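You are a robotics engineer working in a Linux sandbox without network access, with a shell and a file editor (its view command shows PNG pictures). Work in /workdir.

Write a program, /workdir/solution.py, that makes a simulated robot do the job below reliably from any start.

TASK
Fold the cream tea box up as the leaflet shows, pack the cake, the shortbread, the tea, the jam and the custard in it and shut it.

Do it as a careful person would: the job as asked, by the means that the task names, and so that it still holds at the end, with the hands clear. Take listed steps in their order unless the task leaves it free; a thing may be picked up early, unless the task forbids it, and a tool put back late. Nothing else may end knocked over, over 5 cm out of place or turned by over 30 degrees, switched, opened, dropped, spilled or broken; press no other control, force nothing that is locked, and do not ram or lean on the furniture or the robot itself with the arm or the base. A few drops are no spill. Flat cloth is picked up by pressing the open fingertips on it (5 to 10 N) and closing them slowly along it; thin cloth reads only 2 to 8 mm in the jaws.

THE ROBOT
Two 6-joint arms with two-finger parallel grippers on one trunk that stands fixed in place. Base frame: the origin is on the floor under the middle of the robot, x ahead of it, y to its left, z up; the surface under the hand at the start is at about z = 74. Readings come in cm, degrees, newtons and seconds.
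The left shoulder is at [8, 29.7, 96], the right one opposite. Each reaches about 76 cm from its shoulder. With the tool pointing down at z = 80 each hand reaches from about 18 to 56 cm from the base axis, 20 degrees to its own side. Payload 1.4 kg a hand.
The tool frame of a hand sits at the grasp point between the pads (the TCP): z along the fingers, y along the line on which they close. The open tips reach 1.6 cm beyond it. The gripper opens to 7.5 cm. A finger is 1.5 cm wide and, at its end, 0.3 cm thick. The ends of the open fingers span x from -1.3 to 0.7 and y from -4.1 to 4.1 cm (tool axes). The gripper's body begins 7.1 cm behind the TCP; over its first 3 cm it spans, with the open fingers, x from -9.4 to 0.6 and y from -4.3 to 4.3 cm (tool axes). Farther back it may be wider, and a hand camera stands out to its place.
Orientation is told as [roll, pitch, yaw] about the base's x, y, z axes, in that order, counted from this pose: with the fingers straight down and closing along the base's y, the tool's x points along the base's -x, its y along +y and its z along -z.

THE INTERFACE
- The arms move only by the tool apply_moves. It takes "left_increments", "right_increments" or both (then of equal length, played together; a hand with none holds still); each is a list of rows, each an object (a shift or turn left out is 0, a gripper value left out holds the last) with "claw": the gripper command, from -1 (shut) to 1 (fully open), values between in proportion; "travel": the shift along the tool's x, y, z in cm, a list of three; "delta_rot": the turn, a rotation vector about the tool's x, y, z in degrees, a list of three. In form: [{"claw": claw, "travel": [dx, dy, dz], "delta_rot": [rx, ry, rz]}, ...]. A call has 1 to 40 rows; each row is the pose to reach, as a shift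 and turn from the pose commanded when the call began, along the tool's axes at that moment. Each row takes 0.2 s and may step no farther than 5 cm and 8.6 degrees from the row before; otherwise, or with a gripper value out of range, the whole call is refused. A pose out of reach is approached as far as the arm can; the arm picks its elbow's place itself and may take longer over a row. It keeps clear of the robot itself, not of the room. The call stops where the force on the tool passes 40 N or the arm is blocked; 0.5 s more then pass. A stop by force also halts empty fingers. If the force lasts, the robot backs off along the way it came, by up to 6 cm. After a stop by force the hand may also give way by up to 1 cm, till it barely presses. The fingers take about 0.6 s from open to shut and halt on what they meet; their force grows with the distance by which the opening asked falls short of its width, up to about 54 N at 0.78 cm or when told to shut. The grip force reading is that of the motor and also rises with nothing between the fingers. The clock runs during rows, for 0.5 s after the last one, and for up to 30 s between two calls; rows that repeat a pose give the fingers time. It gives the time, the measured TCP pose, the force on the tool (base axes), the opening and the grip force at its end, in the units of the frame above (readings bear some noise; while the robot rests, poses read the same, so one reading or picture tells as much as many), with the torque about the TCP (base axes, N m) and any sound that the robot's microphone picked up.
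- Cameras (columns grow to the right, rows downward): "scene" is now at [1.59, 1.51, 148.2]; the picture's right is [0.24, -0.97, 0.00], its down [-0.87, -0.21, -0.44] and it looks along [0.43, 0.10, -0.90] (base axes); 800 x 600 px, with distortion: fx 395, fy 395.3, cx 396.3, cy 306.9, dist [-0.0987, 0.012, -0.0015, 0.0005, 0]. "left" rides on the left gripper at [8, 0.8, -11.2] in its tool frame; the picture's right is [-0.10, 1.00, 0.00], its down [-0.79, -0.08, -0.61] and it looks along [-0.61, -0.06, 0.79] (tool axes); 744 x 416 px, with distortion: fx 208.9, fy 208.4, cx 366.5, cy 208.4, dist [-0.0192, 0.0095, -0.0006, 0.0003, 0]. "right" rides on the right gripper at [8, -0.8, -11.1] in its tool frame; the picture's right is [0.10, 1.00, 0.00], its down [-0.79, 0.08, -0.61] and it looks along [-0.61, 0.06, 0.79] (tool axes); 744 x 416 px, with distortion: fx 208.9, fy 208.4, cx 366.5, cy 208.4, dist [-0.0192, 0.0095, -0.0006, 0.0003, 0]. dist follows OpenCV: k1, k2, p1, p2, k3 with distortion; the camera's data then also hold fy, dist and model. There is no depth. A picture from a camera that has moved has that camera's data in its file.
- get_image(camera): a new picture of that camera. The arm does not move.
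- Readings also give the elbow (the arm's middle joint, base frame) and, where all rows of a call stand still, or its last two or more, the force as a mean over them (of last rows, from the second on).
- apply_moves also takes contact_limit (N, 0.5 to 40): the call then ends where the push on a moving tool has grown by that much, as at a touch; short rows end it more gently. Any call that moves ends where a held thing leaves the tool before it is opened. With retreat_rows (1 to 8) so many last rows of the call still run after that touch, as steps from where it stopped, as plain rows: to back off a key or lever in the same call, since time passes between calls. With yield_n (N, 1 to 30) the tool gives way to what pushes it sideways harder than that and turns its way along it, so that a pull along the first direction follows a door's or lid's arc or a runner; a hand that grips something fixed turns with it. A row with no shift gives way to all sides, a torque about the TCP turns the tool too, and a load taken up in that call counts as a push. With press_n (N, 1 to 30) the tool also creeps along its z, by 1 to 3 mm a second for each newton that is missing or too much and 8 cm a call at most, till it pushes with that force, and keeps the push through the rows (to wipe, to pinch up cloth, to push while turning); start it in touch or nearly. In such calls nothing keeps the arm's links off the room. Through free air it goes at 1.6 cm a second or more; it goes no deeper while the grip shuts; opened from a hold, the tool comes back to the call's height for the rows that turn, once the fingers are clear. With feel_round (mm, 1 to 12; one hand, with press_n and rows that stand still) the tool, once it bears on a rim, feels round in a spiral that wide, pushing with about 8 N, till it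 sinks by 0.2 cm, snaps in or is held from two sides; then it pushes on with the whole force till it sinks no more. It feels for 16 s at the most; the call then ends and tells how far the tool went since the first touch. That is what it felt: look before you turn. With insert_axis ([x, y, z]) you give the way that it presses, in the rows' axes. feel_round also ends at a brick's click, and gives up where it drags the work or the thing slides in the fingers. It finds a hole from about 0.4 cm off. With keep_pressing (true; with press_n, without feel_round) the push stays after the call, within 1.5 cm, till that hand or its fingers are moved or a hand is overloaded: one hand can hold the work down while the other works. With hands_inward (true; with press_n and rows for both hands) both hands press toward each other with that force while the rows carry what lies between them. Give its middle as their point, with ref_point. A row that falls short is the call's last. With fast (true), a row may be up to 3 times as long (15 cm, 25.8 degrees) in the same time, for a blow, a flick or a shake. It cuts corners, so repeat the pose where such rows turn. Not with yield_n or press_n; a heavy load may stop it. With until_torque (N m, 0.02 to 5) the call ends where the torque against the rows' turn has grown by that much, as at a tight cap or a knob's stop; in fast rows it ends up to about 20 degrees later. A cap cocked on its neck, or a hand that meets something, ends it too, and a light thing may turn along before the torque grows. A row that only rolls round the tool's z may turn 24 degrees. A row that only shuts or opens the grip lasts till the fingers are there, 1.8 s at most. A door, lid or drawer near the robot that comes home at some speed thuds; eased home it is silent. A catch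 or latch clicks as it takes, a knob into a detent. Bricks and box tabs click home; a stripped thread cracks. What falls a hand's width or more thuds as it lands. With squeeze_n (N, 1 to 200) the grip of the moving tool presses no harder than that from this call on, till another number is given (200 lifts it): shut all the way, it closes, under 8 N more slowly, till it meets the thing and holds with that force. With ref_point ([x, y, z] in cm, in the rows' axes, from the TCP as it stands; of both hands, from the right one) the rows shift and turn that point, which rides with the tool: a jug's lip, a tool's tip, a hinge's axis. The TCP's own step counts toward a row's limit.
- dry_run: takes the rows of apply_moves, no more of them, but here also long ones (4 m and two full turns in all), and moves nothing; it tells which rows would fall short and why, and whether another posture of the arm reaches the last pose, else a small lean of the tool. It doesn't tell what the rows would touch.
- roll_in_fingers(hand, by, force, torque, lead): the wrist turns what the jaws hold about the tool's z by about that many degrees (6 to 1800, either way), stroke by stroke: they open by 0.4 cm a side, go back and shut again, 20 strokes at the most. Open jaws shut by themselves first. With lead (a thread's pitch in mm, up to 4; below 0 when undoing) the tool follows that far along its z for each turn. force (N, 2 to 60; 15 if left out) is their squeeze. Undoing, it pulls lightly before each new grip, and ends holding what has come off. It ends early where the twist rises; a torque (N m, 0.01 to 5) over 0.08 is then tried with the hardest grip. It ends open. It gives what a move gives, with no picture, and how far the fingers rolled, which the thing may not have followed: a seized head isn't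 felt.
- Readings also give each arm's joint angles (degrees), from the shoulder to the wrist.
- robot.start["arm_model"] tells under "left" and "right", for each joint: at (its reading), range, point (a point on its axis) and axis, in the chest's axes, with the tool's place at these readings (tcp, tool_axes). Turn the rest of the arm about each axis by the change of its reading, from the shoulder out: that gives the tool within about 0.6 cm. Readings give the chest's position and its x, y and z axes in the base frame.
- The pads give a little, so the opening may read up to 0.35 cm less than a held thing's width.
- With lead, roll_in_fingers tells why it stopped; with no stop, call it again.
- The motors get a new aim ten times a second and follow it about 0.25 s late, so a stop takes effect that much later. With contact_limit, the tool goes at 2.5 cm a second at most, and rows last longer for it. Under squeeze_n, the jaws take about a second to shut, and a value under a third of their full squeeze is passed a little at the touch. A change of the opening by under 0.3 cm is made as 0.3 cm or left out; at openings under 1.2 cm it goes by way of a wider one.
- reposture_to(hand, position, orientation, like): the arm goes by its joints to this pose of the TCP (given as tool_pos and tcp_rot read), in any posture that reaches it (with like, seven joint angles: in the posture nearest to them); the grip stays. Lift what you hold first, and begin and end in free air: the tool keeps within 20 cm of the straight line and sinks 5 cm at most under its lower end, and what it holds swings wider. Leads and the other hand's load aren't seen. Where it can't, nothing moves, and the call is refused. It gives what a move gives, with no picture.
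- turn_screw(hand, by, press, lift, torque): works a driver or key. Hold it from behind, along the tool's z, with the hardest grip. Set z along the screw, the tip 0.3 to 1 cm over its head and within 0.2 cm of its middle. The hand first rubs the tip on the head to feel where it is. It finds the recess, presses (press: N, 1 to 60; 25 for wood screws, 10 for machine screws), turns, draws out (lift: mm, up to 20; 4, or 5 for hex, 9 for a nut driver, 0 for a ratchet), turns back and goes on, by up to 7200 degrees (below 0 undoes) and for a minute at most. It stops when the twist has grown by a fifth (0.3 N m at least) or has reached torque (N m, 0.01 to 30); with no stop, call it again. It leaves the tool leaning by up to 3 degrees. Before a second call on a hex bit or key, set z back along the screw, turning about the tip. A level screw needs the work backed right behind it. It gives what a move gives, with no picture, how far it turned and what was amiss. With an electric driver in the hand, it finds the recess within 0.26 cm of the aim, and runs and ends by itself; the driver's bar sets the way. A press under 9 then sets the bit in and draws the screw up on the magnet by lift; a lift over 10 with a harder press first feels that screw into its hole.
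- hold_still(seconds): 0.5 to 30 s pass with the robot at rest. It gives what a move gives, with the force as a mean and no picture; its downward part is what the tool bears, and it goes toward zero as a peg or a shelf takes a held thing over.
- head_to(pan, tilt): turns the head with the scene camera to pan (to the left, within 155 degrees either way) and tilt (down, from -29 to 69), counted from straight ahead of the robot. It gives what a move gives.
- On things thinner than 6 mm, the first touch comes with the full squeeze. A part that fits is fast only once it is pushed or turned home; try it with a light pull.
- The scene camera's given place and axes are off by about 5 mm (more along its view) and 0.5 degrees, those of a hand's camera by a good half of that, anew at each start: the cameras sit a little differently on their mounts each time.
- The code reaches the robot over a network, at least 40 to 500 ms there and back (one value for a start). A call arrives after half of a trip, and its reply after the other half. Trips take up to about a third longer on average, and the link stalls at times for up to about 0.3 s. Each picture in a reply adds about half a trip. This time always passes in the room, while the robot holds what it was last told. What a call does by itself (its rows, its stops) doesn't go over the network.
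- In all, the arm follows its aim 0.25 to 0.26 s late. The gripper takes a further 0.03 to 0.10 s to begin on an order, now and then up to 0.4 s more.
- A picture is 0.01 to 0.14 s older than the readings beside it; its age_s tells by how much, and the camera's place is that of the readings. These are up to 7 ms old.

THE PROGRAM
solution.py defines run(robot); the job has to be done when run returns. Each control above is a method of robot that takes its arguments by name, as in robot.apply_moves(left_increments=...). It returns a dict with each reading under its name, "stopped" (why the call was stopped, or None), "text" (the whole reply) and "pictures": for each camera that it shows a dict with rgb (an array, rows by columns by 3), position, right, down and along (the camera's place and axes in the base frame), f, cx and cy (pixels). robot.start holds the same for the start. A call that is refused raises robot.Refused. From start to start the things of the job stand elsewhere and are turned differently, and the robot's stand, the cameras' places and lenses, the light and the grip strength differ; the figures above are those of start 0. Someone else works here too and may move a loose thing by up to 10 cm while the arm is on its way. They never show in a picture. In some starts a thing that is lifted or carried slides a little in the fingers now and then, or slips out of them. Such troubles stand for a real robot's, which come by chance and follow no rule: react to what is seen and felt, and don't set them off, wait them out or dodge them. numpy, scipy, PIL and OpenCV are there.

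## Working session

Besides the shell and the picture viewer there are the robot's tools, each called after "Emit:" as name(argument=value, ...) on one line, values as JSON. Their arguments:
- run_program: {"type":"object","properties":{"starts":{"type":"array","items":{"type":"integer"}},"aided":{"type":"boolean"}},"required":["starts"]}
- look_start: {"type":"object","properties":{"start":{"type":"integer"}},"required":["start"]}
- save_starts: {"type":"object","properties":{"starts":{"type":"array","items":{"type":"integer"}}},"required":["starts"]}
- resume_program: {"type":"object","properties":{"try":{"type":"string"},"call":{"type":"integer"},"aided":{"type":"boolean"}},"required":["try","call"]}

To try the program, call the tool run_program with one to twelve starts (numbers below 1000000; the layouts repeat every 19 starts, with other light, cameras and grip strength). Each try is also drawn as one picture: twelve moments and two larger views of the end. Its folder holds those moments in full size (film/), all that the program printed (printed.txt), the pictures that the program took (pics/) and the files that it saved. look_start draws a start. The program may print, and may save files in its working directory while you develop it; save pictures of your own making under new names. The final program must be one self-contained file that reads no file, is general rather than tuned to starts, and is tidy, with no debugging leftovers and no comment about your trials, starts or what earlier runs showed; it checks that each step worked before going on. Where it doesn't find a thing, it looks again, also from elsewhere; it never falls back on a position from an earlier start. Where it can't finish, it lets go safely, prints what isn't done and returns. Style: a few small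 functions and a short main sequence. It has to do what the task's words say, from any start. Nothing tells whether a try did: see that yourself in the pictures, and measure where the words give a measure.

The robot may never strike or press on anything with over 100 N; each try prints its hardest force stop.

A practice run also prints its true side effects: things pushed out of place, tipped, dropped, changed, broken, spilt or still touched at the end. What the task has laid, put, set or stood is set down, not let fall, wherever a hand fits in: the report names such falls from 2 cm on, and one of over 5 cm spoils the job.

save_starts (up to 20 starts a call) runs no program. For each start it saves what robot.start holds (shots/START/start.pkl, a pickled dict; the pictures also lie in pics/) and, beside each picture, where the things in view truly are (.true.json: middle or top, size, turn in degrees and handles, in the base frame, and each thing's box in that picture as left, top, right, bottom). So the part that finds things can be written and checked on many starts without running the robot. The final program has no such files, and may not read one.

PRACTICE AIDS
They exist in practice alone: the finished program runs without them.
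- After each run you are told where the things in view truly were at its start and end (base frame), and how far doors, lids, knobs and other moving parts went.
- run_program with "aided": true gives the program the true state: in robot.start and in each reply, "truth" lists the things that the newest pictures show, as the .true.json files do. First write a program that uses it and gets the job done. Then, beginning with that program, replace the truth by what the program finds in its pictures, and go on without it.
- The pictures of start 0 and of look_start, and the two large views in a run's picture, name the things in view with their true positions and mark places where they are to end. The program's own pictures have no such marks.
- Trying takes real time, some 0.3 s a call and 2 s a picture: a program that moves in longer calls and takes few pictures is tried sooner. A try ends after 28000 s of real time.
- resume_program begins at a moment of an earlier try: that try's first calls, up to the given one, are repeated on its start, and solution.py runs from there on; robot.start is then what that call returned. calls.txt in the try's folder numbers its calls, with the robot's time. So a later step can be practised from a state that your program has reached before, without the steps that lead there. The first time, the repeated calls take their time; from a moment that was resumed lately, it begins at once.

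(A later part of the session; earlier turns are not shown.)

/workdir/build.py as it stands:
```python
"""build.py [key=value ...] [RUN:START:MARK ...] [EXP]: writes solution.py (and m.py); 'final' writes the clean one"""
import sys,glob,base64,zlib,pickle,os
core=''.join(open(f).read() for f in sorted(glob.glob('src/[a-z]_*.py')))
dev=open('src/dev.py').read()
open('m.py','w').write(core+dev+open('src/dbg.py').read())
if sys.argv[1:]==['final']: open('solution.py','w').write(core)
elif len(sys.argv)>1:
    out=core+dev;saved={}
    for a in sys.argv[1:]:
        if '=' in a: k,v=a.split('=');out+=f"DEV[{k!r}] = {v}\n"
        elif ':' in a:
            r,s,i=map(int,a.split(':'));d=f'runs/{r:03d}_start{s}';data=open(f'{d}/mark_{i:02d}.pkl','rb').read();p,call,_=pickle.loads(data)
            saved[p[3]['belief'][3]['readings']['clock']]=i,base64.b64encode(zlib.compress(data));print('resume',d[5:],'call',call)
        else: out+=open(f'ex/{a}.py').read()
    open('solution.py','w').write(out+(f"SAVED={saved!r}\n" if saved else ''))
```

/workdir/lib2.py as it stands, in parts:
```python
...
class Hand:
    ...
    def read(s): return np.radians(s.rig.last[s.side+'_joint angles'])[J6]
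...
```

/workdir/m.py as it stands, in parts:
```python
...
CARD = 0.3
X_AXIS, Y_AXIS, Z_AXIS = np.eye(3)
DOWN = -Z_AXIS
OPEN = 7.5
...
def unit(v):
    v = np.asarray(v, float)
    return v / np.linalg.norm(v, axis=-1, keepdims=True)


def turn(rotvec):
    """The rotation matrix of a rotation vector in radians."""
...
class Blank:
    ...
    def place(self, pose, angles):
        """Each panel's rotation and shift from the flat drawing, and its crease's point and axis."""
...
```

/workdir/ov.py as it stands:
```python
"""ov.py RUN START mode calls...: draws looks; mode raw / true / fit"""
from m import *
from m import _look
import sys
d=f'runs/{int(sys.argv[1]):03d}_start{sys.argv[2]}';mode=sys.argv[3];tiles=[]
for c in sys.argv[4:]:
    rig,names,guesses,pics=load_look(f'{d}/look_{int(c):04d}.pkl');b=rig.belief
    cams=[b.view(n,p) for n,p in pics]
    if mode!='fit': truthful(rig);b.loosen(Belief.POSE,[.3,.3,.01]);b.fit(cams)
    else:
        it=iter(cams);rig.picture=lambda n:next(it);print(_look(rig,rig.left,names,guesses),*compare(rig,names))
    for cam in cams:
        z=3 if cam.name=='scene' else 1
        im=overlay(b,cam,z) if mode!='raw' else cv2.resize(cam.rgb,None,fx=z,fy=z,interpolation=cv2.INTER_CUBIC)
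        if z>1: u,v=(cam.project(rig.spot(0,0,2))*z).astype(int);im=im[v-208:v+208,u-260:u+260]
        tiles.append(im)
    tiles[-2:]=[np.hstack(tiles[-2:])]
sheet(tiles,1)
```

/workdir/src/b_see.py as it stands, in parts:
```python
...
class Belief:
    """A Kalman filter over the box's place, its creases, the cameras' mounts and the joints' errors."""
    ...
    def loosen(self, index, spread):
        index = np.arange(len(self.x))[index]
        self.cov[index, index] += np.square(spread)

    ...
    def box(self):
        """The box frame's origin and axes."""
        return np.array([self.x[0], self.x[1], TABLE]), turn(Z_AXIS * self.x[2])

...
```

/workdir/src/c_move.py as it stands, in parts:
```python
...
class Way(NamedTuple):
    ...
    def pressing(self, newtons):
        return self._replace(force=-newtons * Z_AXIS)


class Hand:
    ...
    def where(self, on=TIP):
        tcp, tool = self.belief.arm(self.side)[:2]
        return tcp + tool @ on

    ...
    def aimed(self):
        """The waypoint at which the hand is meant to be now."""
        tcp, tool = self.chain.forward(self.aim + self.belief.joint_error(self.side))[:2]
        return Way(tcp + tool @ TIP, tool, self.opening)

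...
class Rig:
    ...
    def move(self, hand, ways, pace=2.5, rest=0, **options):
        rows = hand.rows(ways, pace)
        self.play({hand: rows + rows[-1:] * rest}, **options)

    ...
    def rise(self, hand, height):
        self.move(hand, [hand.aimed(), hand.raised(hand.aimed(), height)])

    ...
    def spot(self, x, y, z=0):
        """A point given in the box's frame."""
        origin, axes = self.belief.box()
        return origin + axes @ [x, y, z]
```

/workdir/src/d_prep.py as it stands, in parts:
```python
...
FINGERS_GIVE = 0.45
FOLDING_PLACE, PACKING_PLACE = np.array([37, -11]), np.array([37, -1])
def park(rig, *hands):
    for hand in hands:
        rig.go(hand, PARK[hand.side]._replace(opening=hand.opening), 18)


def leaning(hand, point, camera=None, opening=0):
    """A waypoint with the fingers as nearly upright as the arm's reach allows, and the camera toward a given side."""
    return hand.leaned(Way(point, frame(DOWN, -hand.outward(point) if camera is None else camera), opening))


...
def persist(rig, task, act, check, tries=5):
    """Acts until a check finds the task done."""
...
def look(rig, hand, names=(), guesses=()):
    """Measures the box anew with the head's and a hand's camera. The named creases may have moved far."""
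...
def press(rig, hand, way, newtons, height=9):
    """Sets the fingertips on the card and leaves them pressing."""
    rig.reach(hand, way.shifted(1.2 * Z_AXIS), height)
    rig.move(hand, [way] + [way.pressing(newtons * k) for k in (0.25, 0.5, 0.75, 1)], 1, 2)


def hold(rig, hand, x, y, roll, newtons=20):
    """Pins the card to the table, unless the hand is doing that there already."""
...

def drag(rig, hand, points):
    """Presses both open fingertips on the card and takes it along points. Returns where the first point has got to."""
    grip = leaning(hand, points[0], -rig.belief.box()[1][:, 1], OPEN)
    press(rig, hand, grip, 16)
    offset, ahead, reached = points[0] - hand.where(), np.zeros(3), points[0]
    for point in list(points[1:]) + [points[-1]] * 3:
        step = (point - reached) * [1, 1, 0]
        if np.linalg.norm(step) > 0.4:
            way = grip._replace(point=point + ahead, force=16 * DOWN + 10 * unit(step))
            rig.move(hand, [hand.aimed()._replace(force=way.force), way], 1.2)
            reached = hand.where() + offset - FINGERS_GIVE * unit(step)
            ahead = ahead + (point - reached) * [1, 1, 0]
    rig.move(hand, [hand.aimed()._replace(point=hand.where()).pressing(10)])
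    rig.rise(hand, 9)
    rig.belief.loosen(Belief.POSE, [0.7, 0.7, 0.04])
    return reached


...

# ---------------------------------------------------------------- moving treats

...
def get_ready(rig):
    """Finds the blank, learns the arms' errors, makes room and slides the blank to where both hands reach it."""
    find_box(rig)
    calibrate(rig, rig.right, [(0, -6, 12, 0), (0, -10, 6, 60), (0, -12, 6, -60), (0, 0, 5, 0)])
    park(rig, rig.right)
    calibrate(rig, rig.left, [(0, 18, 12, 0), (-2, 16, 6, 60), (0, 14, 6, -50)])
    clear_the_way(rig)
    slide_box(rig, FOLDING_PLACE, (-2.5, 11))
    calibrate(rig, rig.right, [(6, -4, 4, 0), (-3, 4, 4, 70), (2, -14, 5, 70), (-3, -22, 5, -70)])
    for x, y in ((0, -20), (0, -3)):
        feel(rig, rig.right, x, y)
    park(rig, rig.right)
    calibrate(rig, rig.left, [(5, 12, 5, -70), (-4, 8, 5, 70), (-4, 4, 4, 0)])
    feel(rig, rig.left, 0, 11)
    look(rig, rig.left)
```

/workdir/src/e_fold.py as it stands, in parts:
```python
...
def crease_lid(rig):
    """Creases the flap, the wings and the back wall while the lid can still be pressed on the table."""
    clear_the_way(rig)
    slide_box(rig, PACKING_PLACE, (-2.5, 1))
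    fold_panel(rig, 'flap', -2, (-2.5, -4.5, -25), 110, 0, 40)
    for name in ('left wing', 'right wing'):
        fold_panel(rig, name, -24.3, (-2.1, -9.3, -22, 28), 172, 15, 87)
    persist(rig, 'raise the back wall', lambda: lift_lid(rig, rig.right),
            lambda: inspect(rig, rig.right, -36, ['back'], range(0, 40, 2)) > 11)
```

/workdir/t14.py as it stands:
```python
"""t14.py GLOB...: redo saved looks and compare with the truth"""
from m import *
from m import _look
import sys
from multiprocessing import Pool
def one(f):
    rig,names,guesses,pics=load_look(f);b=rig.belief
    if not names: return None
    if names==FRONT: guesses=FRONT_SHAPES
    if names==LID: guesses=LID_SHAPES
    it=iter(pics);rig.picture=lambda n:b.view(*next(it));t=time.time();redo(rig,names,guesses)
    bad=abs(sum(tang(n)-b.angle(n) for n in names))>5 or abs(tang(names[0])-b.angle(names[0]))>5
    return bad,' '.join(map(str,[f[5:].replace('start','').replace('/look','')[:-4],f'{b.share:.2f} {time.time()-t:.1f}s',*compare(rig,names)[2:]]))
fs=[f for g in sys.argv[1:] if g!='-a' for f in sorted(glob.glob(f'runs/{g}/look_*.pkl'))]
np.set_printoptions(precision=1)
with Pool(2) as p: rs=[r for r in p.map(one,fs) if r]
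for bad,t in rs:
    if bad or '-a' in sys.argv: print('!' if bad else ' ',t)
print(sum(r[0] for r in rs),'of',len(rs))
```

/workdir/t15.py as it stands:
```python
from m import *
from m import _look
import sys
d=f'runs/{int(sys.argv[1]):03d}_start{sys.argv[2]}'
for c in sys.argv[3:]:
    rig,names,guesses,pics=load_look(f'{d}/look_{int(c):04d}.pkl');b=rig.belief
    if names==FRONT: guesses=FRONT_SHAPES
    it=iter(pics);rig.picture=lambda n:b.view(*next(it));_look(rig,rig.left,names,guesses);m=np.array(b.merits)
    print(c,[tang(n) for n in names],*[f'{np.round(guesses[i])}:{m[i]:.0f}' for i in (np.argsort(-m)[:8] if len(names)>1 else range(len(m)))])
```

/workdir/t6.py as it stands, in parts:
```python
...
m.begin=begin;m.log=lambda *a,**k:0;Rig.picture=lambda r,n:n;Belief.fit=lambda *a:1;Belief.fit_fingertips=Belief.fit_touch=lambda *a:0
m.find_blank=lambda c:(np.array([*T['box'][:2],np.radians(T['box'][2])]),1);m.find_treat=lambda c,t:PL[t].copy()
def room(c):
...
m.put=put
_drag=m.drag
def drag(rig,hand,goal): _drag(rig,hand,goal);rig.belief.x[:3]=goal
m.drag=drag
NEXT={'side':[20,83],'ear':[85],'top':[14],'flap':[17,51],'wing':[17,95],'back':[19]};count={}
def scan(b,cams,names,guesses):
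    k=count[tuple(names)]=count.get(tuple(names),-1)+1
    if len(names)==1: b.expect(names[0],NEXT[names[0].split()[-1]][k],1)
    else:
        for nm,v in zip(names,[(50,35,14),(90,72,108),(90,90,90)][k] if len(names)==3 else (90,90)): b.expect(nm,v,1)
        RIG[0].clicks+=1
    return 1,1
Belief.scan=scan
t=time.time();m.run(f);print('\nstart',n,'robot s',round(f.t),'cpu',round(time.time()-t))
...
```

```bash
cd /workdir && python3 - <<'E'
s=open('src/d_prep.py').read()
a=s.index('def drag(');b=s.index('# ---------------------------------------------------------------- moving treats')
s=s[:a]+'''def drag(rig, hand, grip, points):
    """Presses the fingertips on the card at a waypoint and takes it along points. Returns where it has got to."""
    press(rig, hand, grip, 16)
    offset, ahead, reached = grip.point - hand.where(), np.zeros(3), grip.point
    for point in points + points[-1:] * 3:
        step = (point - reached) * [1, 1, 0]
        if np.linalg.norm(step) > 0.4:
            way = grip._replace(point=point + ahead, force=16 * DOWN + 10 * unit(step))
            rig.move(hand, [hand.aimed()._replace(force=way.force), way], 1.2)
            reached = hand.where() + offset - FINGERS_GIVE * unit(step)
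            ahead = ahead + (point - reached) * [1, 1, 0]
    rig.move(hand, [hand.aimed()._replace(point=hand.where()).pressing(10)])
    rig.rise(hand, 9)
    rig.belief.loosen(Belief.POSE, [0.7, 0.7, 0.04])
    return reached


def shift_box(rig, step):
    """Drags the card with the right hand's fingers spread, so that it doesn't turn."""
    park(rig, rig.left)
    grip = leaning(rig.right, rig.spot(0, -1, CARD), -rig.belief.box()[1][:, 1], OPEN)
    rig.belief.x[:2] += (drag(rig, rig.right, grip, [grip.point + step]) - grip.point)[:2]


def turn_box(rig, lead):
    """Pins the card with the right hand, and drags a point of it round with the left one till the box is square."""
    pivot, askew = (3, lead[1] - 21), rig.belief.x[2]
    centre, grip = rig.spot(*pivot, CARD), leaning(rig.left, rig.spot(*lead, CARD))
    hold(rig, rig.right, *pivot, 20, 14)
    arc = [centre + turn(Z_AXIS * angle) @ (grip.point - centre)
           for angle in np.linspace(0, -askew, 2 + int(abs(askew) / 0.25))[1:]]
    end = drag(rig, rig.left, grip, arc)
    turned = np.angle(complex(*(end - centre)[:2]) / complex(*(grip.point - centre)[:2]))
    rig.belief.x[Belief.POSE] = *(centre + turn(Z_AXIS * turned) @ (rig.spot(0, 0) - centre))[:2], askew + turned
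    rig.rise(rig.right, 9)


def slide_box(rig, goal, lead, slack=1):
    """Squares the box up to the robot, leading it by a point on its card, and brings it to a place."""
    pose = rig.belief.x

    def askew():
        return abs(rig.belief.x[2]) > 0.055 * slack

    def step():
        return np.r_[goal - rig.belief.x[:2], 0]

    def there():
        return not askew() and np.abs(step() * [1, 0.7, 0]).max() < slack

    if not there():
        persist(rig, 'slide the box into place', lambda: turn_box(rig, lead) if askew() else shift_box(rig, step()),
                lambda: look(rig, rig.right) or there(), 9)


'''.replace("    pose = rig.belief.x\n\n","")+s[b:]
s=s.replace("slide_box(rig, FOLDING_PLACE, (-2.5, 11))","slide_box(rig, FOLDING_PLACE, (-5, 11))")
open('src/d_prep.py','w').write(s)
s=open('src/e_fold.py').read().replace("slide_box(rig, PACKING_PLACE, (-2.5, 1))","slide_box(rig, PACKING_PLACE, (0, 1))");open('src/e_fold.py','w').write(s)
s=open('src/f_pack.py').read().replace("slide_box(rig, PACKING_PLACE, (-2.5, 1))","slide_box(rig, PACKING_PLACE, (0, 1), 2.5)");open('src/f_pack.py','w').write(s)
s=open('t6.py').read()
s=s.replace("m.find_blank=lambda c:","m.find_blank=lambda c,a:")
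s=s.replace('''_drag=m.drag
def drag(rig,hand,goal): _drag(rig,hand,goal);rig.belief.x[:3]=goal
m.drag=drag
''','''_drag=m.drag
def drag(rig,hand,grip,pts): _drag(rig,hand,grip,pts);return pts[-1]
m.drag=drag
''')
s=s.replace("    k=count[tuple(names)]","    if not names: return 1\n    k=count[tuple(names)]").replace("    return 1,1\n","    return 1\n")
open('t6.py','w').write(s)
E
grep -n "look(" ov.py t15.py t14.py; python3 build.py; ls truth shots | head -50 | tr '\n' ' '; (OMP_NUM_THREADS=1 timeout 500 python3 t6.py 9 2>&1 | tail -20) & (OMP_NUM_THREADS=1 timeout 500 python3 t6.py 10 2>&1 | tail -20); wait
```

```text
ov.py:7:    rig,names,guesses,pics=load_look(f'{d}/look_{int(c):04d}.pkl');b=rig.belief
ov.py:11:        it=iter(cams);rig.picture=lambda n:next(it);print(_look(rig,rig.left,names,guesses),*compare(rig,names))
t15.py:6:    rig,names,guesses,pics=load_look(f'{d}/look_{int(c):04d}.pkl');b=rig.belief
t15.py:8:    it=iter(pics);rig.picture=lambda n:b.view(*next(it));_look(rig,rig.left,names,guesses);m=np.array(b.merits)
t14.py:7:    rig,names,guesses,pics=load_look(f);b=rig.belief
shots: 0 1 10 11 12 13 14 15 16 17 18 2 3 4 5 6 7 8 9  truth: 0.json 1.json 10.json 11.json 12.json 13.json 14.json 15.json 16.json 17.json 18.json 2.json 3.json 4.json 5.json 6.json 7.json 8.json 9.json   shor [31. 14.]->[34. 30.] lean 0 roll 0 room 2.1;  jam [53. 17.]->[28. 23.] lean 0 roll 0 room 2.1;The box is folded, packed and shut.

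start 9 robot s 1087 cpu 33
(15, 'pry') 0.1 right.r1-beam
 (15, 'crease_over') 1.3 right.r1-beam
 (17, 'swing_ear') 2.2 right.r1-beam
 (26, 'hold') -0.4 left-table
 (27, 'hold') -0.4 left-table
 (27, 'pry') -0.4 right.r1-beam
 (27, 'crease_over') 1.4 right.r1-beam

max y of low hand by x: {20: -4.9, 25: 5.2, 30: 13.2, 35: 16.5, 40: 16.0, 45: 16.3, 50: 14.6, 55: -99.0}
  cust [38. 12.]->[30. 28.] lean 0 roll 0 room 1.8;  jam [37.  3.]->[39. 28.] lean 0 roll 0 room 2.1;  tea [48.  7.]->[48. 28.] lean 3 roll 0 room 1.7;  cake [54. 15.]->[34. 21.] lean 0 roll 0 room 2.1;  shor [63.  8.]->[44. 21.] lean 34 roll -12 room 1.3;  shor [44. 21.]->[33. -4.] lean 9 roll 9 room 0.9;The box is folded, packed and shut.

start 10 robot s 1233 cpu 43
(15, 'pry') -0.9 right.r1-beam
 (15, 'crease_over') 1.4 right.r1-beam
 (26, 'hold') 2.2 left-table
 (27, 'hold') -0.4 left-table
 (27, 'pry') -0.3 right.r1-beam
 (28, 'hold') -0.3 left-table

max y of low hand by x: {20: 1.8, 25: 4.5, 30: 14.6, 35: 16.6, 40: 16.2, 45: 16.5, 50: 5.5, 55: -99.0}
```

```bash
cd /workdir && sed -i 's/_look(rig,rig.left,names,guesses)/redo(rig,names,guesses)/' ov.py t15.py && python3 build.py cheat=1 && ls runs | tail -5
```

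```text
064_start9
065_start10
065_start4
065_start5
065_start9
```

Emit:
run_program(starts=[9,5,10,4], aided=true)

```text
start 9: the program ran to its end; ended at 494 s after 282 calls; force stops 0; side effects: none; picture: runs/066_start9/film.png
truly, at the start (base frame, cm): cream tea box middle [39.3, -10.7, 74.1], turned 177.0 degrees; cake middle [24.3, 31.7, 75.2], turned 40.0 degrees; cream tea box inside top [39.3, -10.8, 74.3], turned 177.0 degrees; shortbread middle [30.7, 14.3, 75.0], turned -126.0 degrees; tea middle [47.9, 35.7, 74.9], turned -82.0 degrees; jam middle [53.3, 17.2, 75.0], turned -121.0 degrees; custard middle [43.6, 19.3, 75.2], turned 138.0 degrees; cream tea box right front ear middle [27.6, 0.7, 74.1], turned to -0.0 degrees (shut 90.0, open 0.0); cream tea box right side middle [27.0, -10.0, 74.1], turned to 0.0 degrees (shut 90.0, open 0.0); cream tea box front wall middle [39.9, 0.1, 74.1], turned to -0.0 degrees (shut 90.0, open 0.0); cream tea box wall top middle [40.1, 3.1, 74.1], turned to -0.0 degrees (shut 90.0, open 0.0); cream tea box right back ear middle [26.4, -20.7, 74.1], turned to 0.0 degrees (shut 90.0, open 0.0); cream tea box inner wall middle [40.2, 6.1, 74.1], turned to -0.0 degrees (shut 90.0, open 0.0); cream tea box back wall middle [38.7, -21.5, 74.1], turned to -0.0 degrees (shut 90.0, open 0.0); cream tea box left front ear middle [52.2, -0.6, 74.1], turned to -0.0 degrees (shut 90.0, open 0.0); cream tea box left side middle [51.6, -11.4, 74.1], turned to 0.0 degrees (shut 90.0, open 0.0)
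truly, at the end (base frame, cm): cream tea box middle [35.7, -11.3, 74.2], turned 179.0 degrees; cake middle [24.3, 31.7, 75.2], turned 40.0 degrees; cream tea box inside top [35.7, -11.5, 74.3], turned 179.0 degrees; shortbread middle [33.1, 29.3, 75.0], turned 180.0 degrees; jam middle [27.7, 21.8, 75.0], turned -171.0 degrees; custard middle [43.6, 19.3, 75.2], turned 138.0 degrees; cream tea box wall top middle [36.0, 2.5, 74.2], turned to 0.2 degrees (shut 90.0, open 0.0); cream tea box front wall middle [36.0, -0.5, 74.2], turned to 0.0 degrees (shut 90.0, open 0.0); cream tea box inner wall middle [36.1, 5.4, 74.2], turned to -0.0 degrees (shut 90.0, open 0.0); cream tea box right front ear middle [23.7, -0.3, 74.2], turned to 1.2 degrees (shut 90.0, open 0.0); cream tea box back wall middle [35.5, -22.1, 74.1], turned to -0.0 degrees (shut 90.0, open 0.0); cream tea box left back ear middle [45.4, -22.3, 76.8], turned to -0.6 degrees (shut 90.0, open 0.0); cream tea box lid middle [35.3, -32.4, 74.1], turned to 0.0 degrees (shut 90.0, open 0.0); cream tea box left front ear middle [45.9, -0.8, 76.8], turned to -0.7 degrees (shut 90.0, open 0.0); cream tea box right side middle [23.4, -11.0, 74.2], turned to 0.0 degrees (shut 90.0, open 0.0); cream tea box left lid wing middle [46.5, -33.0, 74.2], turned to 0.0 degrees (shut 90.0, open 0.0)
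truly, parts that move: cream tea box right front ear turns from 90 (shut) to 0 (open) degrees: -0 at the start, -0 to 1.4 on the way, 1.2 at the end; cream tea box right side turns from 90 (shut) to 0 (open) degrees: 0 at the start, 0 to 0 on the way, 0 at the end; cream tea box front wall turns from 90 (shut) to 0 (open) degrees: -0 at the start, -0 to 1.5 on the way, 0 at the end; cream tea box wall top turns from 90 (shut) to 0 (open) degrees: -0 at the start, -0 to 0.2 on the way, 0.2 at the end; cream tea box right back ear turns from 90 (shut) to 0 (open) degrees: 0 at the start, 0 to 0 on the way, 0 at the end; cream tea box inner wall turns from 90 (shut) to 0 (open) degrees: -0 at the start, -0 to -0 on the way, -0 at the end; cream tea box back wall turns from 90 (shut) to 0 (open) degrees: -0 at the start, -1.4 to 0.1 on the way, -0 at the end; cream tea box left front ear turns from 90 (shut) to 0 (open) degrees: -0 at the start, -14.2 to -0 on the way, -0.7 at the end
Stopped while trying to fold the right side: out of reach
Stopped while trying to fold the right side: out of reach
Stopped while trying to fold the right side: out of reach
Stopped while trying to fold the right side: out of reach
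Stopped while trying to fold the right side: out of reach
Stopped while trying to fold the right side: out of reach
Stopped while trying to fold the right side: out of reach
Stopped while trying to fold the right side: out of reach
Gave up: could not fold the right side. Not done: fold tray, crease lid, pack, shut

start 5: the program ran to its end; ended at 377 s after 235 calls; force stops 0; side effects: none; picture: runs/066_start5/film.png
truly, at the start (base frame, cm): cream tea box middle [45.4, -21.0, 74.1], turned 132.0 degrees; cake middle [54.9, 7.4, 75.2], turned -48.0 degrees; cream tea box inside top [45.3, -21.1, 74.3], turned 132.0 degrees; shortbread middle [32.3, 4.3, 75.0], turned 96.0 degrees; tea middle [39.9, 19.5, 74.9], turned 128.0 degrees; jam middle [49.0, 19.8, 75.0], turned -77.0 degrees; custard middle [70.2, 7.3, 75.2], turned 175.0 degrees; cream tea box right side middle [37.2, -11.9, 74.1], turned to 0.0 degrees (shut 90.0, open 0.0); cream tea box right back ear middle [29.2, -19.1, 74.1], turned to 0.0 degrees (shut 90.0, open 0.0); cream tea box right front ear middle [45.1, -4.7, 74.1], turned to -0.0 degrees (shut 90.0, open 0.0); cream tea box back wall middle [37.4, -28.3, 74.1], turned to -0.0 degrees (shut 90.0, open 0.0); cream tea box right lid wing middle [21.9, -27.1, 74.1], turned to 0.0 degrees (shut 90.0, open 0.0); cream tea box front wall middle [53.4, -13.8, 74.1], turned to -0.0 degrees (shut 90.0, open 0.0); cream tea box lid middle [29.7, -35.2, 74.1], turned to -0.0 degrees (shut 90.0, open 0.0); cream tea box wall top middle [55.7, -11.8, 74.1], turned to -0.0 degrees (shut 90.0, open 0.0); cream tea box inner wall middle [57.8, -9.8, 74.1], turned to -0.0 degrees (shut 90.0, open 0.0)
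truly, at the end (base frame, cm): cream tea box middle [41.7, -20.5, 74.2], turned 146.0 degrees; cake middle [31.2, 40.0, 75.2], turned 22.0 degrees; cream tea box inside top [41.6, -20.7, 74.3], turned 146.0 degrees; custard middle [50.8, 31.0, 75.2], turned -170.0 degrees; cream tea box right front ear middle [37.5, -4.7, 74.2], turned to 0.0 degrees (shut 90.0, open 0.0); cream tea box back wall middle [35.6, -29.5, 74.1], turned to 0.0 degrees (shut 90.0, open 0.0); cream tea box front wall middle [47.7, -11.6, 74.2], turned to -0.0 degrees (shut 90.0, open 0.0); cream tea box wall top middle [49.4, -9.1, 74.2], turned to 0.2 degrees (shut 90.0, open 0.0); cream tea box inner wall middle [51.1, -6.7, 74.2], turned to -0.0 degrees (shut 90.0, open 0.0); cream tea box left back ear middle [45.8, -36.3, 74.2], turned to 0.0 degrees (shut 90.0, open 0.0); cream tea box right side middle [31.5, -13.6, 74.2], turned to 0.0 degrees (shut 90.0, open 0.0); cream tea box lid middle [29.8, -38.0, 74.1], turned to 0.0 degrees (shut 90.0, open 0.0); cream tea box left side middle [51.8, -27.4, 74.2], turned to 0.0 degrees (shut 90.0, open 0.0); cream tea box left lid wing middle [38.9, -44.6, 74.2], turned to 0.0 degrees (shut 90.0, open 0.0); cream tea box right back ear middle [25.4, -22.5, 74.2], turned to 0.0 degrees (shut 90.0, open 0.0); cream tea box left front ear middle [57.9, -18.5, 74.2], turned to 0.0 degrees (shut 90.0, open 0.0)
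truly, parts that move: cream tea box right side turns from 90 (shut) to 0 (open) degrees: 0 at the start, 0 to 0 on the way, 0 at the end; cream tea box right back ear turns from 90 (shut) to 0 (open) degrees: 0 at the start, 0 to 0 on the way, 0 at the end; cream tea box right front ear turns from 90 (shut) to 0 (open) degrees: -0 at the start, -0 to -0 on the way, 0 at the end; cream tea box back wall turns from 90 (shut) to 0 (open) degrees: -0 at the start, -0 to -0 on the way, 0 at the end; cream tea box right lid wing turns from 90 (shut) to 0 (open) degrees: 0 at the start, 0 to 0 on the way, 0 at the end; cream tea box front wall turns from 90 (shut) to 0 (open) degrees: -0 at the start, -0 to -0 on the way, -0 at the end; cream tea box lid turns from 90 (shut) to 0 (open) degrees: -0 at the start, -0 to -0 on the way, 0 at the end; cream tea box wall top turns from 90 (shut) to 0 (open) degrees: -0 at the start, -0 to 0.2 on the way, 0.2 at the end
Stopped while trying to slide the box into place: stopped in row 6 (left hand): the arm was blocked (hand on something outside); the commanded pose is now the measured one
Stopped while trying to slide the box into place: stopped in row 6 (left hand): the arm was blocked (hand on something outside); the commanded pose is now the measured one
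Stopped while trying to slide the box into place: stopped in row 6 (left hand): the arm was blocked (hand on something outside); the commanded pose is now the measured one
Stopped while trying to slide the box into place: stopped in row 6 (left hand): the arm was blocked (hand on something outside); the commanded pose is now the measured one
Stopped while trying to slide the box into place: stopped in row 6 (left hand): the arm was blocked (hand on something outside); the commanded pose is now the measured one
Stopped while trying to slide the box into place: stopped in row 7 (left hand): the arm was blocked (hand on something outside); the commanded pose is now the measured one
Stopped while trying to slide the box into place: stopped in row 7 (left hand): the arm was blocked (hand on something outside); the commanded pose is now the measured one
Stopped while trying to slide the box into place: stopped in row 7 (left hand): the arm was blocked (hand on something outside); the commanded pose is now the measured one
Stopped while trying to slide the box into place: stopped in row 6 (left hand): the arm was blocked (hand on something outside); the commanded pose is now the measured one
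Gave up: could not slide the box into place. Not done: get ready, fold tray, crease lid, pack, shut

start 10: the program ran to its end; ended at 406 s after 255 calls; force stops 0; side effects: none; picture: runs/066_start10/film.png
truly, at the start (base frame, cm): cream tea box middle [44.5, -21.6, 74.1], turned -173.0 degrees; cake middle [53.9, 15.2, 75.2], turned -110.0 degrees; cream tea box inside top [44.5, -21.8, 74.3], turned -173.0 degrees; shortbread middle [62.6, 8.1, 75.0], turned 43.0 degrees; tea middle [48.0, 6.6, 74.9], turned 102.0 degrees; jam middle [37.3, 3.1, 75.0], turned 55.0 degrees; custard middle [38.2, 12.0, 75.2], turned 160.0 degrees; cream tea box right side middle [32.3, -23.0, 74.1], turned to 0.0 degrees (shut 90.0, open 0.0); cream tea box right front ear middle [31.1, -12.4, 74.1], turned to -0.0 degrees (shut 90.0, open 0.0); cream tea box front wall middle [43.3, -10.9, 74.1], turned to -0.0 degrees (shut 90.0, open 0.0); cream tea box wall top middle [42.9, -7.9, 74.1], turned to -0.0 degrees (shut 90.0, open 0.0); cream tea box right back ear middle [33.6, -33.7, 74.1], turned to 0.0 degrees (shut 90.0, open 0.0); cream tea box inner wall middle [42.6, -5.0, 74.1], turned to -0.0 degrees (shut 90.0, open 0.0); cream tea box back wall middle [45.8, -32.4, 74.1], turned to -0.0 degrees (shut 90.0, open 0.0); cream tea box left side middle [56.8, -20.2, 74.1], turned to 0.0 degrees (shut 90.0, open 0.0); cream tea box left front ear middle [55.5, -9.5, 74.1], turned to -0.0 degrees (shut 90.0, open 0.0)
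truly, at the end (base frame, cm): cream tea box middle [38.4, -10.8, 74.2], turned -179.0 degrees; cake middle [50.9, 29.5, 75.2], turned -180.0 degrees; cream tea box inside top [38.5, -10.9, 74.3], turned -179.0 degrees; shortbread middle [48.4, 20.4, 75.0], turned -18.0 degrees; tea middle [33.8, 20.5, 74.9], turned 71.0 degrees; cream tea box front wall middle [38.2, 0.1, 74.2], turned to -0.0 degrees (shut 90.0, open 0.0); cream tea box wall top middle [38.1, 3.0, 74.2], turned to 0.2 degrees (shut 90.0, open 0.0); cream tea box inner wall middle [38.1, 6.0, 74.2], turned to -0.0 degrees (shut 90.0, open 0.0); cream tea box right front ear middle [25.9, -0.3, 74.2], turned to 0.0 degrees (shut 90.0, open 0.0); cream tea box left side middle [50.8, -10.5, 74.2], turned to 0.0 degrees (shut 90.0, open 0.0); cream tea box back wall middle [38.7, -21.6, 74.1], turned to 0.0 degrees (shut 90.0, open 0.0); cream tea box left back ear middle [51.0, -21.2, 74.2], turned to 0.1 degrees (shut 90.0, open 0.0); cream tea box right side middle [26.1, -11.1, 74.2], turned to 0.1 degrees (shut 90.0, open 0.0); cream tea box left front ear middle [50.5, 0.3, 74.2], turned to 0.0 degrees (shut 90.0, open 0.0); cream tea box lid middle [38.9, -31.9, 74.1], turned to 0.0 degrees (shut 90.0, open 0.0); cream tea box left lid wing middle [50.2, -32.0, 74.2], turned to 0.0 degrees (shut 90.0, open 0.0)
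truly, parts that move: cream tea box right side turns from 90 (shut) to 0 (open) degrees: 0 at the start, 0 to 0.1 on the way, 0.1 at the end; cream tea box right front ear turns from 90 (shut) to 0 (open) degrees: -0 at the start, -0 to -0 on the way, 0 at the end; cream tea box front wall turns from 90 (shut) to 0 (open) degrees: -0 at the start, -0 to -0 on the way, -0 at the end; cream tea box wall top turns from 90 (shut) to 0 (open) degrees: -0 at the start, -0 to 0.2 on the way, 0.2 at the end; cream tea box right back ear turns from 90 (shut) to 0 (open) degrees: 0 at the start, 0 to 0.1 on the way, 0 at the end; cream tea box inner wall turns from 90 (shut) to 0 (open) degrees: -0 at the start, -0 to -0 on the way, -0 at the end; cream tea box back wall turns from 90 (shut) to 0 (open) degrees: -0 at the start, -0 to -0 on the way, 0 at the end; cream tea box left side turns from 90 (shut) to 0 (open) degrees: 0 at the start, 0 to 0.1 on the way, 0 at the end
The left hand was held up on its way out: out of reach
Gave up: out of reach. Not done: get ready, fold tray, crease lid, pack, shut

start 4: the program ran to its end; ended at 352 s after 222 calls; force stops 0; side effects: none; picture: runs/066_start4/film.png
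truly, at the start (base frame, cm): cream tea box middle [32.5, -9.1, 74.1], turned 147.0 degrees; cake middle [25.2, 30.5, 75.2], turned -166.0 degrees; cream tea box inside top [32.4, -9.2, 74.3], turned 147.0 degrees; shortbread middle [46.8, 20.2, 75.0], turned 110.0 degrees; tea middle [25.9, 16.0, 74.9], turned 123.0 degrees; jam middle [38.4, 17.5, 75.0], turned 0.0 degrees; custard middle [43.0, 36.0, 75.2], turned 102.0 degrees; cream tea box right side middle [22.2, -2.3, 74.1], turned to 0.0 degrees (shut 90.0, open 0.0); cream tea box right front ear middle [28.1, 6.7, 74.1], turned to -0.0 degrees (shut 90.0, open 0.0); cream tea box right back ear middle [16.3, -11.4, 74.1], turned to 0.0 degrees (shut 90.0, open 0.0); cream tea box front wall middle [38.4, 0.0, 74.1], turned to -0.0 degrees (shut 90.0, open 0.0); cream tea box back wall middle [26.6, -18.1, 74.1], turned to -0.0 degrees (shut 90.0, open 0.0); cream tea box wall top middle [40.1, 2.5, 74.1], turned to -0.0 degrees (shut 90.0, open 0.0); cream tea box inner wall middle [41.7, 5.0, 74.1], turned to -0.0 degrees (shut 90.0, open 0.0); cream tea box left side middle [42.8, -15.8, 74.1], turned to 0.0 degrees (shut 90.0, open 0.0); cream tea box left front ear middle [48.7, -6.8, 74.1], turned to -0.0 degrees (shut 90.0, open 0.0)
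truly, at the end (base frame, cm): cream tea box middle [27.5, -9.3, 74.2], turned 166.0 degrees; cake middle [25.2, 30.5, 75.2], turned -166.0 degrees; cream tea box inside top [27.5, -9.5, 74.3], turned 166.0 degrees; shortbread middle [46.8, 20.2, 75.0], turned 110.0 degrees; tea middle [35.3, 29.3, 74.9], turned 90.0 degrees; jam middle [27.4, 21.4, 75.0], turned -5.0 degrees; custard middle [43.0, 36.0, 75.2], turned 102.0 degrees; cream tea box right front ear middle [18.3, 4.2, 74.2], turned to 0.0 degrees (shut 90.0, open 0.0); cream tea box back wall middle [24.9, -19.8, 74.2], turned to 0.0 degrees (shut 90.0, open 0.0); cream tea box front wall middle [30.2, 1.2, 74.2], turned to -0.0 degrees (shut 90.0, open 0.0); cream tea box wall top middle [31.0, 4.1, 74.2], turned to 0.4 degrees (shut 90.0, open 0.0); cream tea box inner wall middle [31.7, 6.9, 74.2], turned to -0.0 degrees (shut 90.0, open 0.0); cream tea box left back ear middle [36.8, -22.8, 74.2], turned to 0.0 degrees (shut 90.0, open 0.0); cream tea box lid middle [22.3, -29.8, 74.2], turned to -0.0 degrees (shut 90.0, open 0.0); cream tea box right side middle [15.6, -6.2, 74.2], turned to 0.0 degrees (shut 90.0, open 0.0); cream tea box left lid wing middle [33.1, -32.9, 74.2], turned to 0.1 degrees (shut 90.0, open 0.0)
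truly, parts that move: cream tea box right side turns from 90 (shut) to 0 (open) degrees: 0 at the start, 0 to 0 on the way, 0 at the end; cream tea box right front ear turns from 90 (shut) to 0 (open) degrees: -0 at the start, -0 to -0 on the way, 0 at the end; cream tea box right back ear turns from 90 (shut) to 0 (open) degrees: 0 at the start, 0 to 0 on the way, 0 at the end; cream tea box front wall turns from 90 (shut) to 0 (open) degrees: -0 at the start, -0 to -0 on the way, -0 at the end; cream tea box back wall turns from 90 (shut) to 0 (open) degrees: -0 at the start, -0 to -0 on the way, 0 at the end; cream tea box wall top turns from 90 (shut) to 0 (open) degrees: -0 at the start, -0 to 0.4 on the way, 0.4 at the end; cream tea box inner wall turns from 90 (shut) to 0 (open) degrees: -0 at the start, -0 to -0 on the way, -0 at the end; cream tea box left side turns from 90 (shut) to 0 (open) degrees: 0 at the start, 0 to 0 on the way, 0 at the end
Stopped while trying to slide the box into place: out of reach
Stopped while trying to slide the box into place: out of reach
Stopped while trying to slide the box into place: out of reach
Stopped while trying to slide the box into place: out of reach
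Stopped while trying to slide the box into place: out of reach
Stopped while trying to slide the box into place: out of reach
Stopped while trying to slide the box into place: out of reach
Stopped while trying to slide the box into place: out of reach
Stopped while trying to slide the box into place: out of reach
Gave up: could not slide the box into place. Not done: get ready, fold tray, crease lid, pack, shut
```

```bash
cd /workdir; for s in 9 5 10 4; do echo == $s; cut -c1-260 runs/066_start$s/steps.log | awk 'NR<=200' | grep -v "^>>" | awk '{k=$0; gsub(/[0-9]/,"",k); if (c[k]++<2) print}' | tail -22; done
```

```text
== 9
#1 find_box c0 t0
#5 clear_the_way c23 t44
#5 set the shortbread aside c25 t48
#5 set the jam aside c42 t76
#6 slide_box c63 t108
#6 slide the box into place c63 t108
 look 72 0.99 [36.5 -11.6 -2.] err [0.4 0.5 0.7]
 look 107 0.97 [36.5 -11.6 -2.] err [0.5 0.8 0.9]
#14 fold the left side c107 t180
 look 124 0.92 [36.1 -11.6 -3.] err [0.6 0.7 1.] LS:18?/16
 look 140 0.93 [36. -11.6 -3.] err [0.5 0.7 0.6] LS:85/88
#15 fold the right side c140 t265
 !! 144 pry+11 right hand out of reach: row 6 (row 6: the arm would meet the robot's body; short by 0.5 cm and 1.0 degrees)
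 look 151 0.95 [35.9 -11.6 -3.] err [0.5 0.8 1.] RS:0/2
 !! 164 pry+11 right hand out of reach: row 6 (row 6: the arm would meet the robot's body; short by 0.8 cm and 1.0 degrees)
 look 171 0.95 [35.9 -11.5 -3.] err [0.5 0.7 1.3] RS:0/2
end 282 t494 real 497 cpu 24 [35.7 -11.3 -1.] err [0.6 0.7 0.8]
== 5
#1 find_box c0 t0
#5 clear_the_way c23 t42
#5 set the shortbread aside c25 t47
#5 set the cake aside c46 t78
#5 set the custard aside c67 t109
#6 slide_box c87 t164
#6 slide the box into place c87 t164
 !! 99 drag+8 stopped in row 6 (left hand): the arm was blocked (hand on something outside)
 look 103 0.83 [45. -20.9 -46.] err [-0. -1.3 -1.5]
 !! 117 drag+8 stopped in row 6 (left hand): the arm was blocked (hand on something outside)
 look 121 0.85 [44.6 -20.8 -45.] err [-0. -1.2 -0.8]
 look 191 0.85 [42.9 -20.6 -39.] err [0. -1.2 -0.6]
end 235 t377 real 412 cpu 38 [41.7 -20.5 -34.] err [-0.1 -1.2 -1.]
== 10
#1 find_box c0 t0
#5 clear_the_way c23 t43
#5 set the custard aside c25 t49
#5 set the jam aside c44 t79
#5 set the tea aside c63 t111
#5 set the cake aside c84 t143
#5 set the shortbread aside c108 t178
#6 slide_box c128 t212
#6 slide the box into place c128 t212
 look 148 0.93 [45. -21.2 4.] err [-0.7 0.1 0.2]
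 look 166 0.92 [45.3 -21. 3.] err [-0.7 0.1 -0.3]
 look 180 0.88 [39.2 -12.7 8.] err [-0.8 0. 0.8]
 look 237 0.90 [38.1 -11. 3.] err [-0.7 -0. 0.5]
 !! 253 calibrate+4 right hand out of reach: row 3 (row 3: the arm would meet the other arm; short by 1.2 cm and 8.0 degrees)
 !! 254 let_go+6 left hand out of reach: row 1 (row 1: the arm would meet the other arm; short by 0.3 cm and 1.0 degrees)
 !! 255 let_go+6 the right forearm leant on something, up to 4 N
end 255 t406 real 414 cpu 17 [38.4 -10.8 1.] err [-0.7 0. 0.8]
== 4
#1 find_box c0 t0
#5 clear_the_way c23 t44
#5 set the tea aside c25 t49
#5 set the jam aside c44 t78
 !! 61 put+4 stopped in row 1 (left hand): the held thing left the tool
#6 slide_box c68 t115
#6 slide the box into place c68 t115
 !! 81 drag+8 left hand out of reach: row 6 (row 6: the arm would meet the robot's body; short by 0.8 cm and 0.0 degrees)
 look 85 0.66 [31.2 -8.7 -28.] err [1. 0.1 0.6]
 !! 101 drag+8 left hand out of reach: row 3 (row 3: the arm would meet the robot's body; short by 1.1 cm and 0.0 degrees)
 look 105 0.68 [30.5 -8.7 -25.] err [1. 0.2 0.7]
end 222 t352 real 370 cpu 12 [27.5 -9.3 -14.] err [1.2 0.1 0.3]
```

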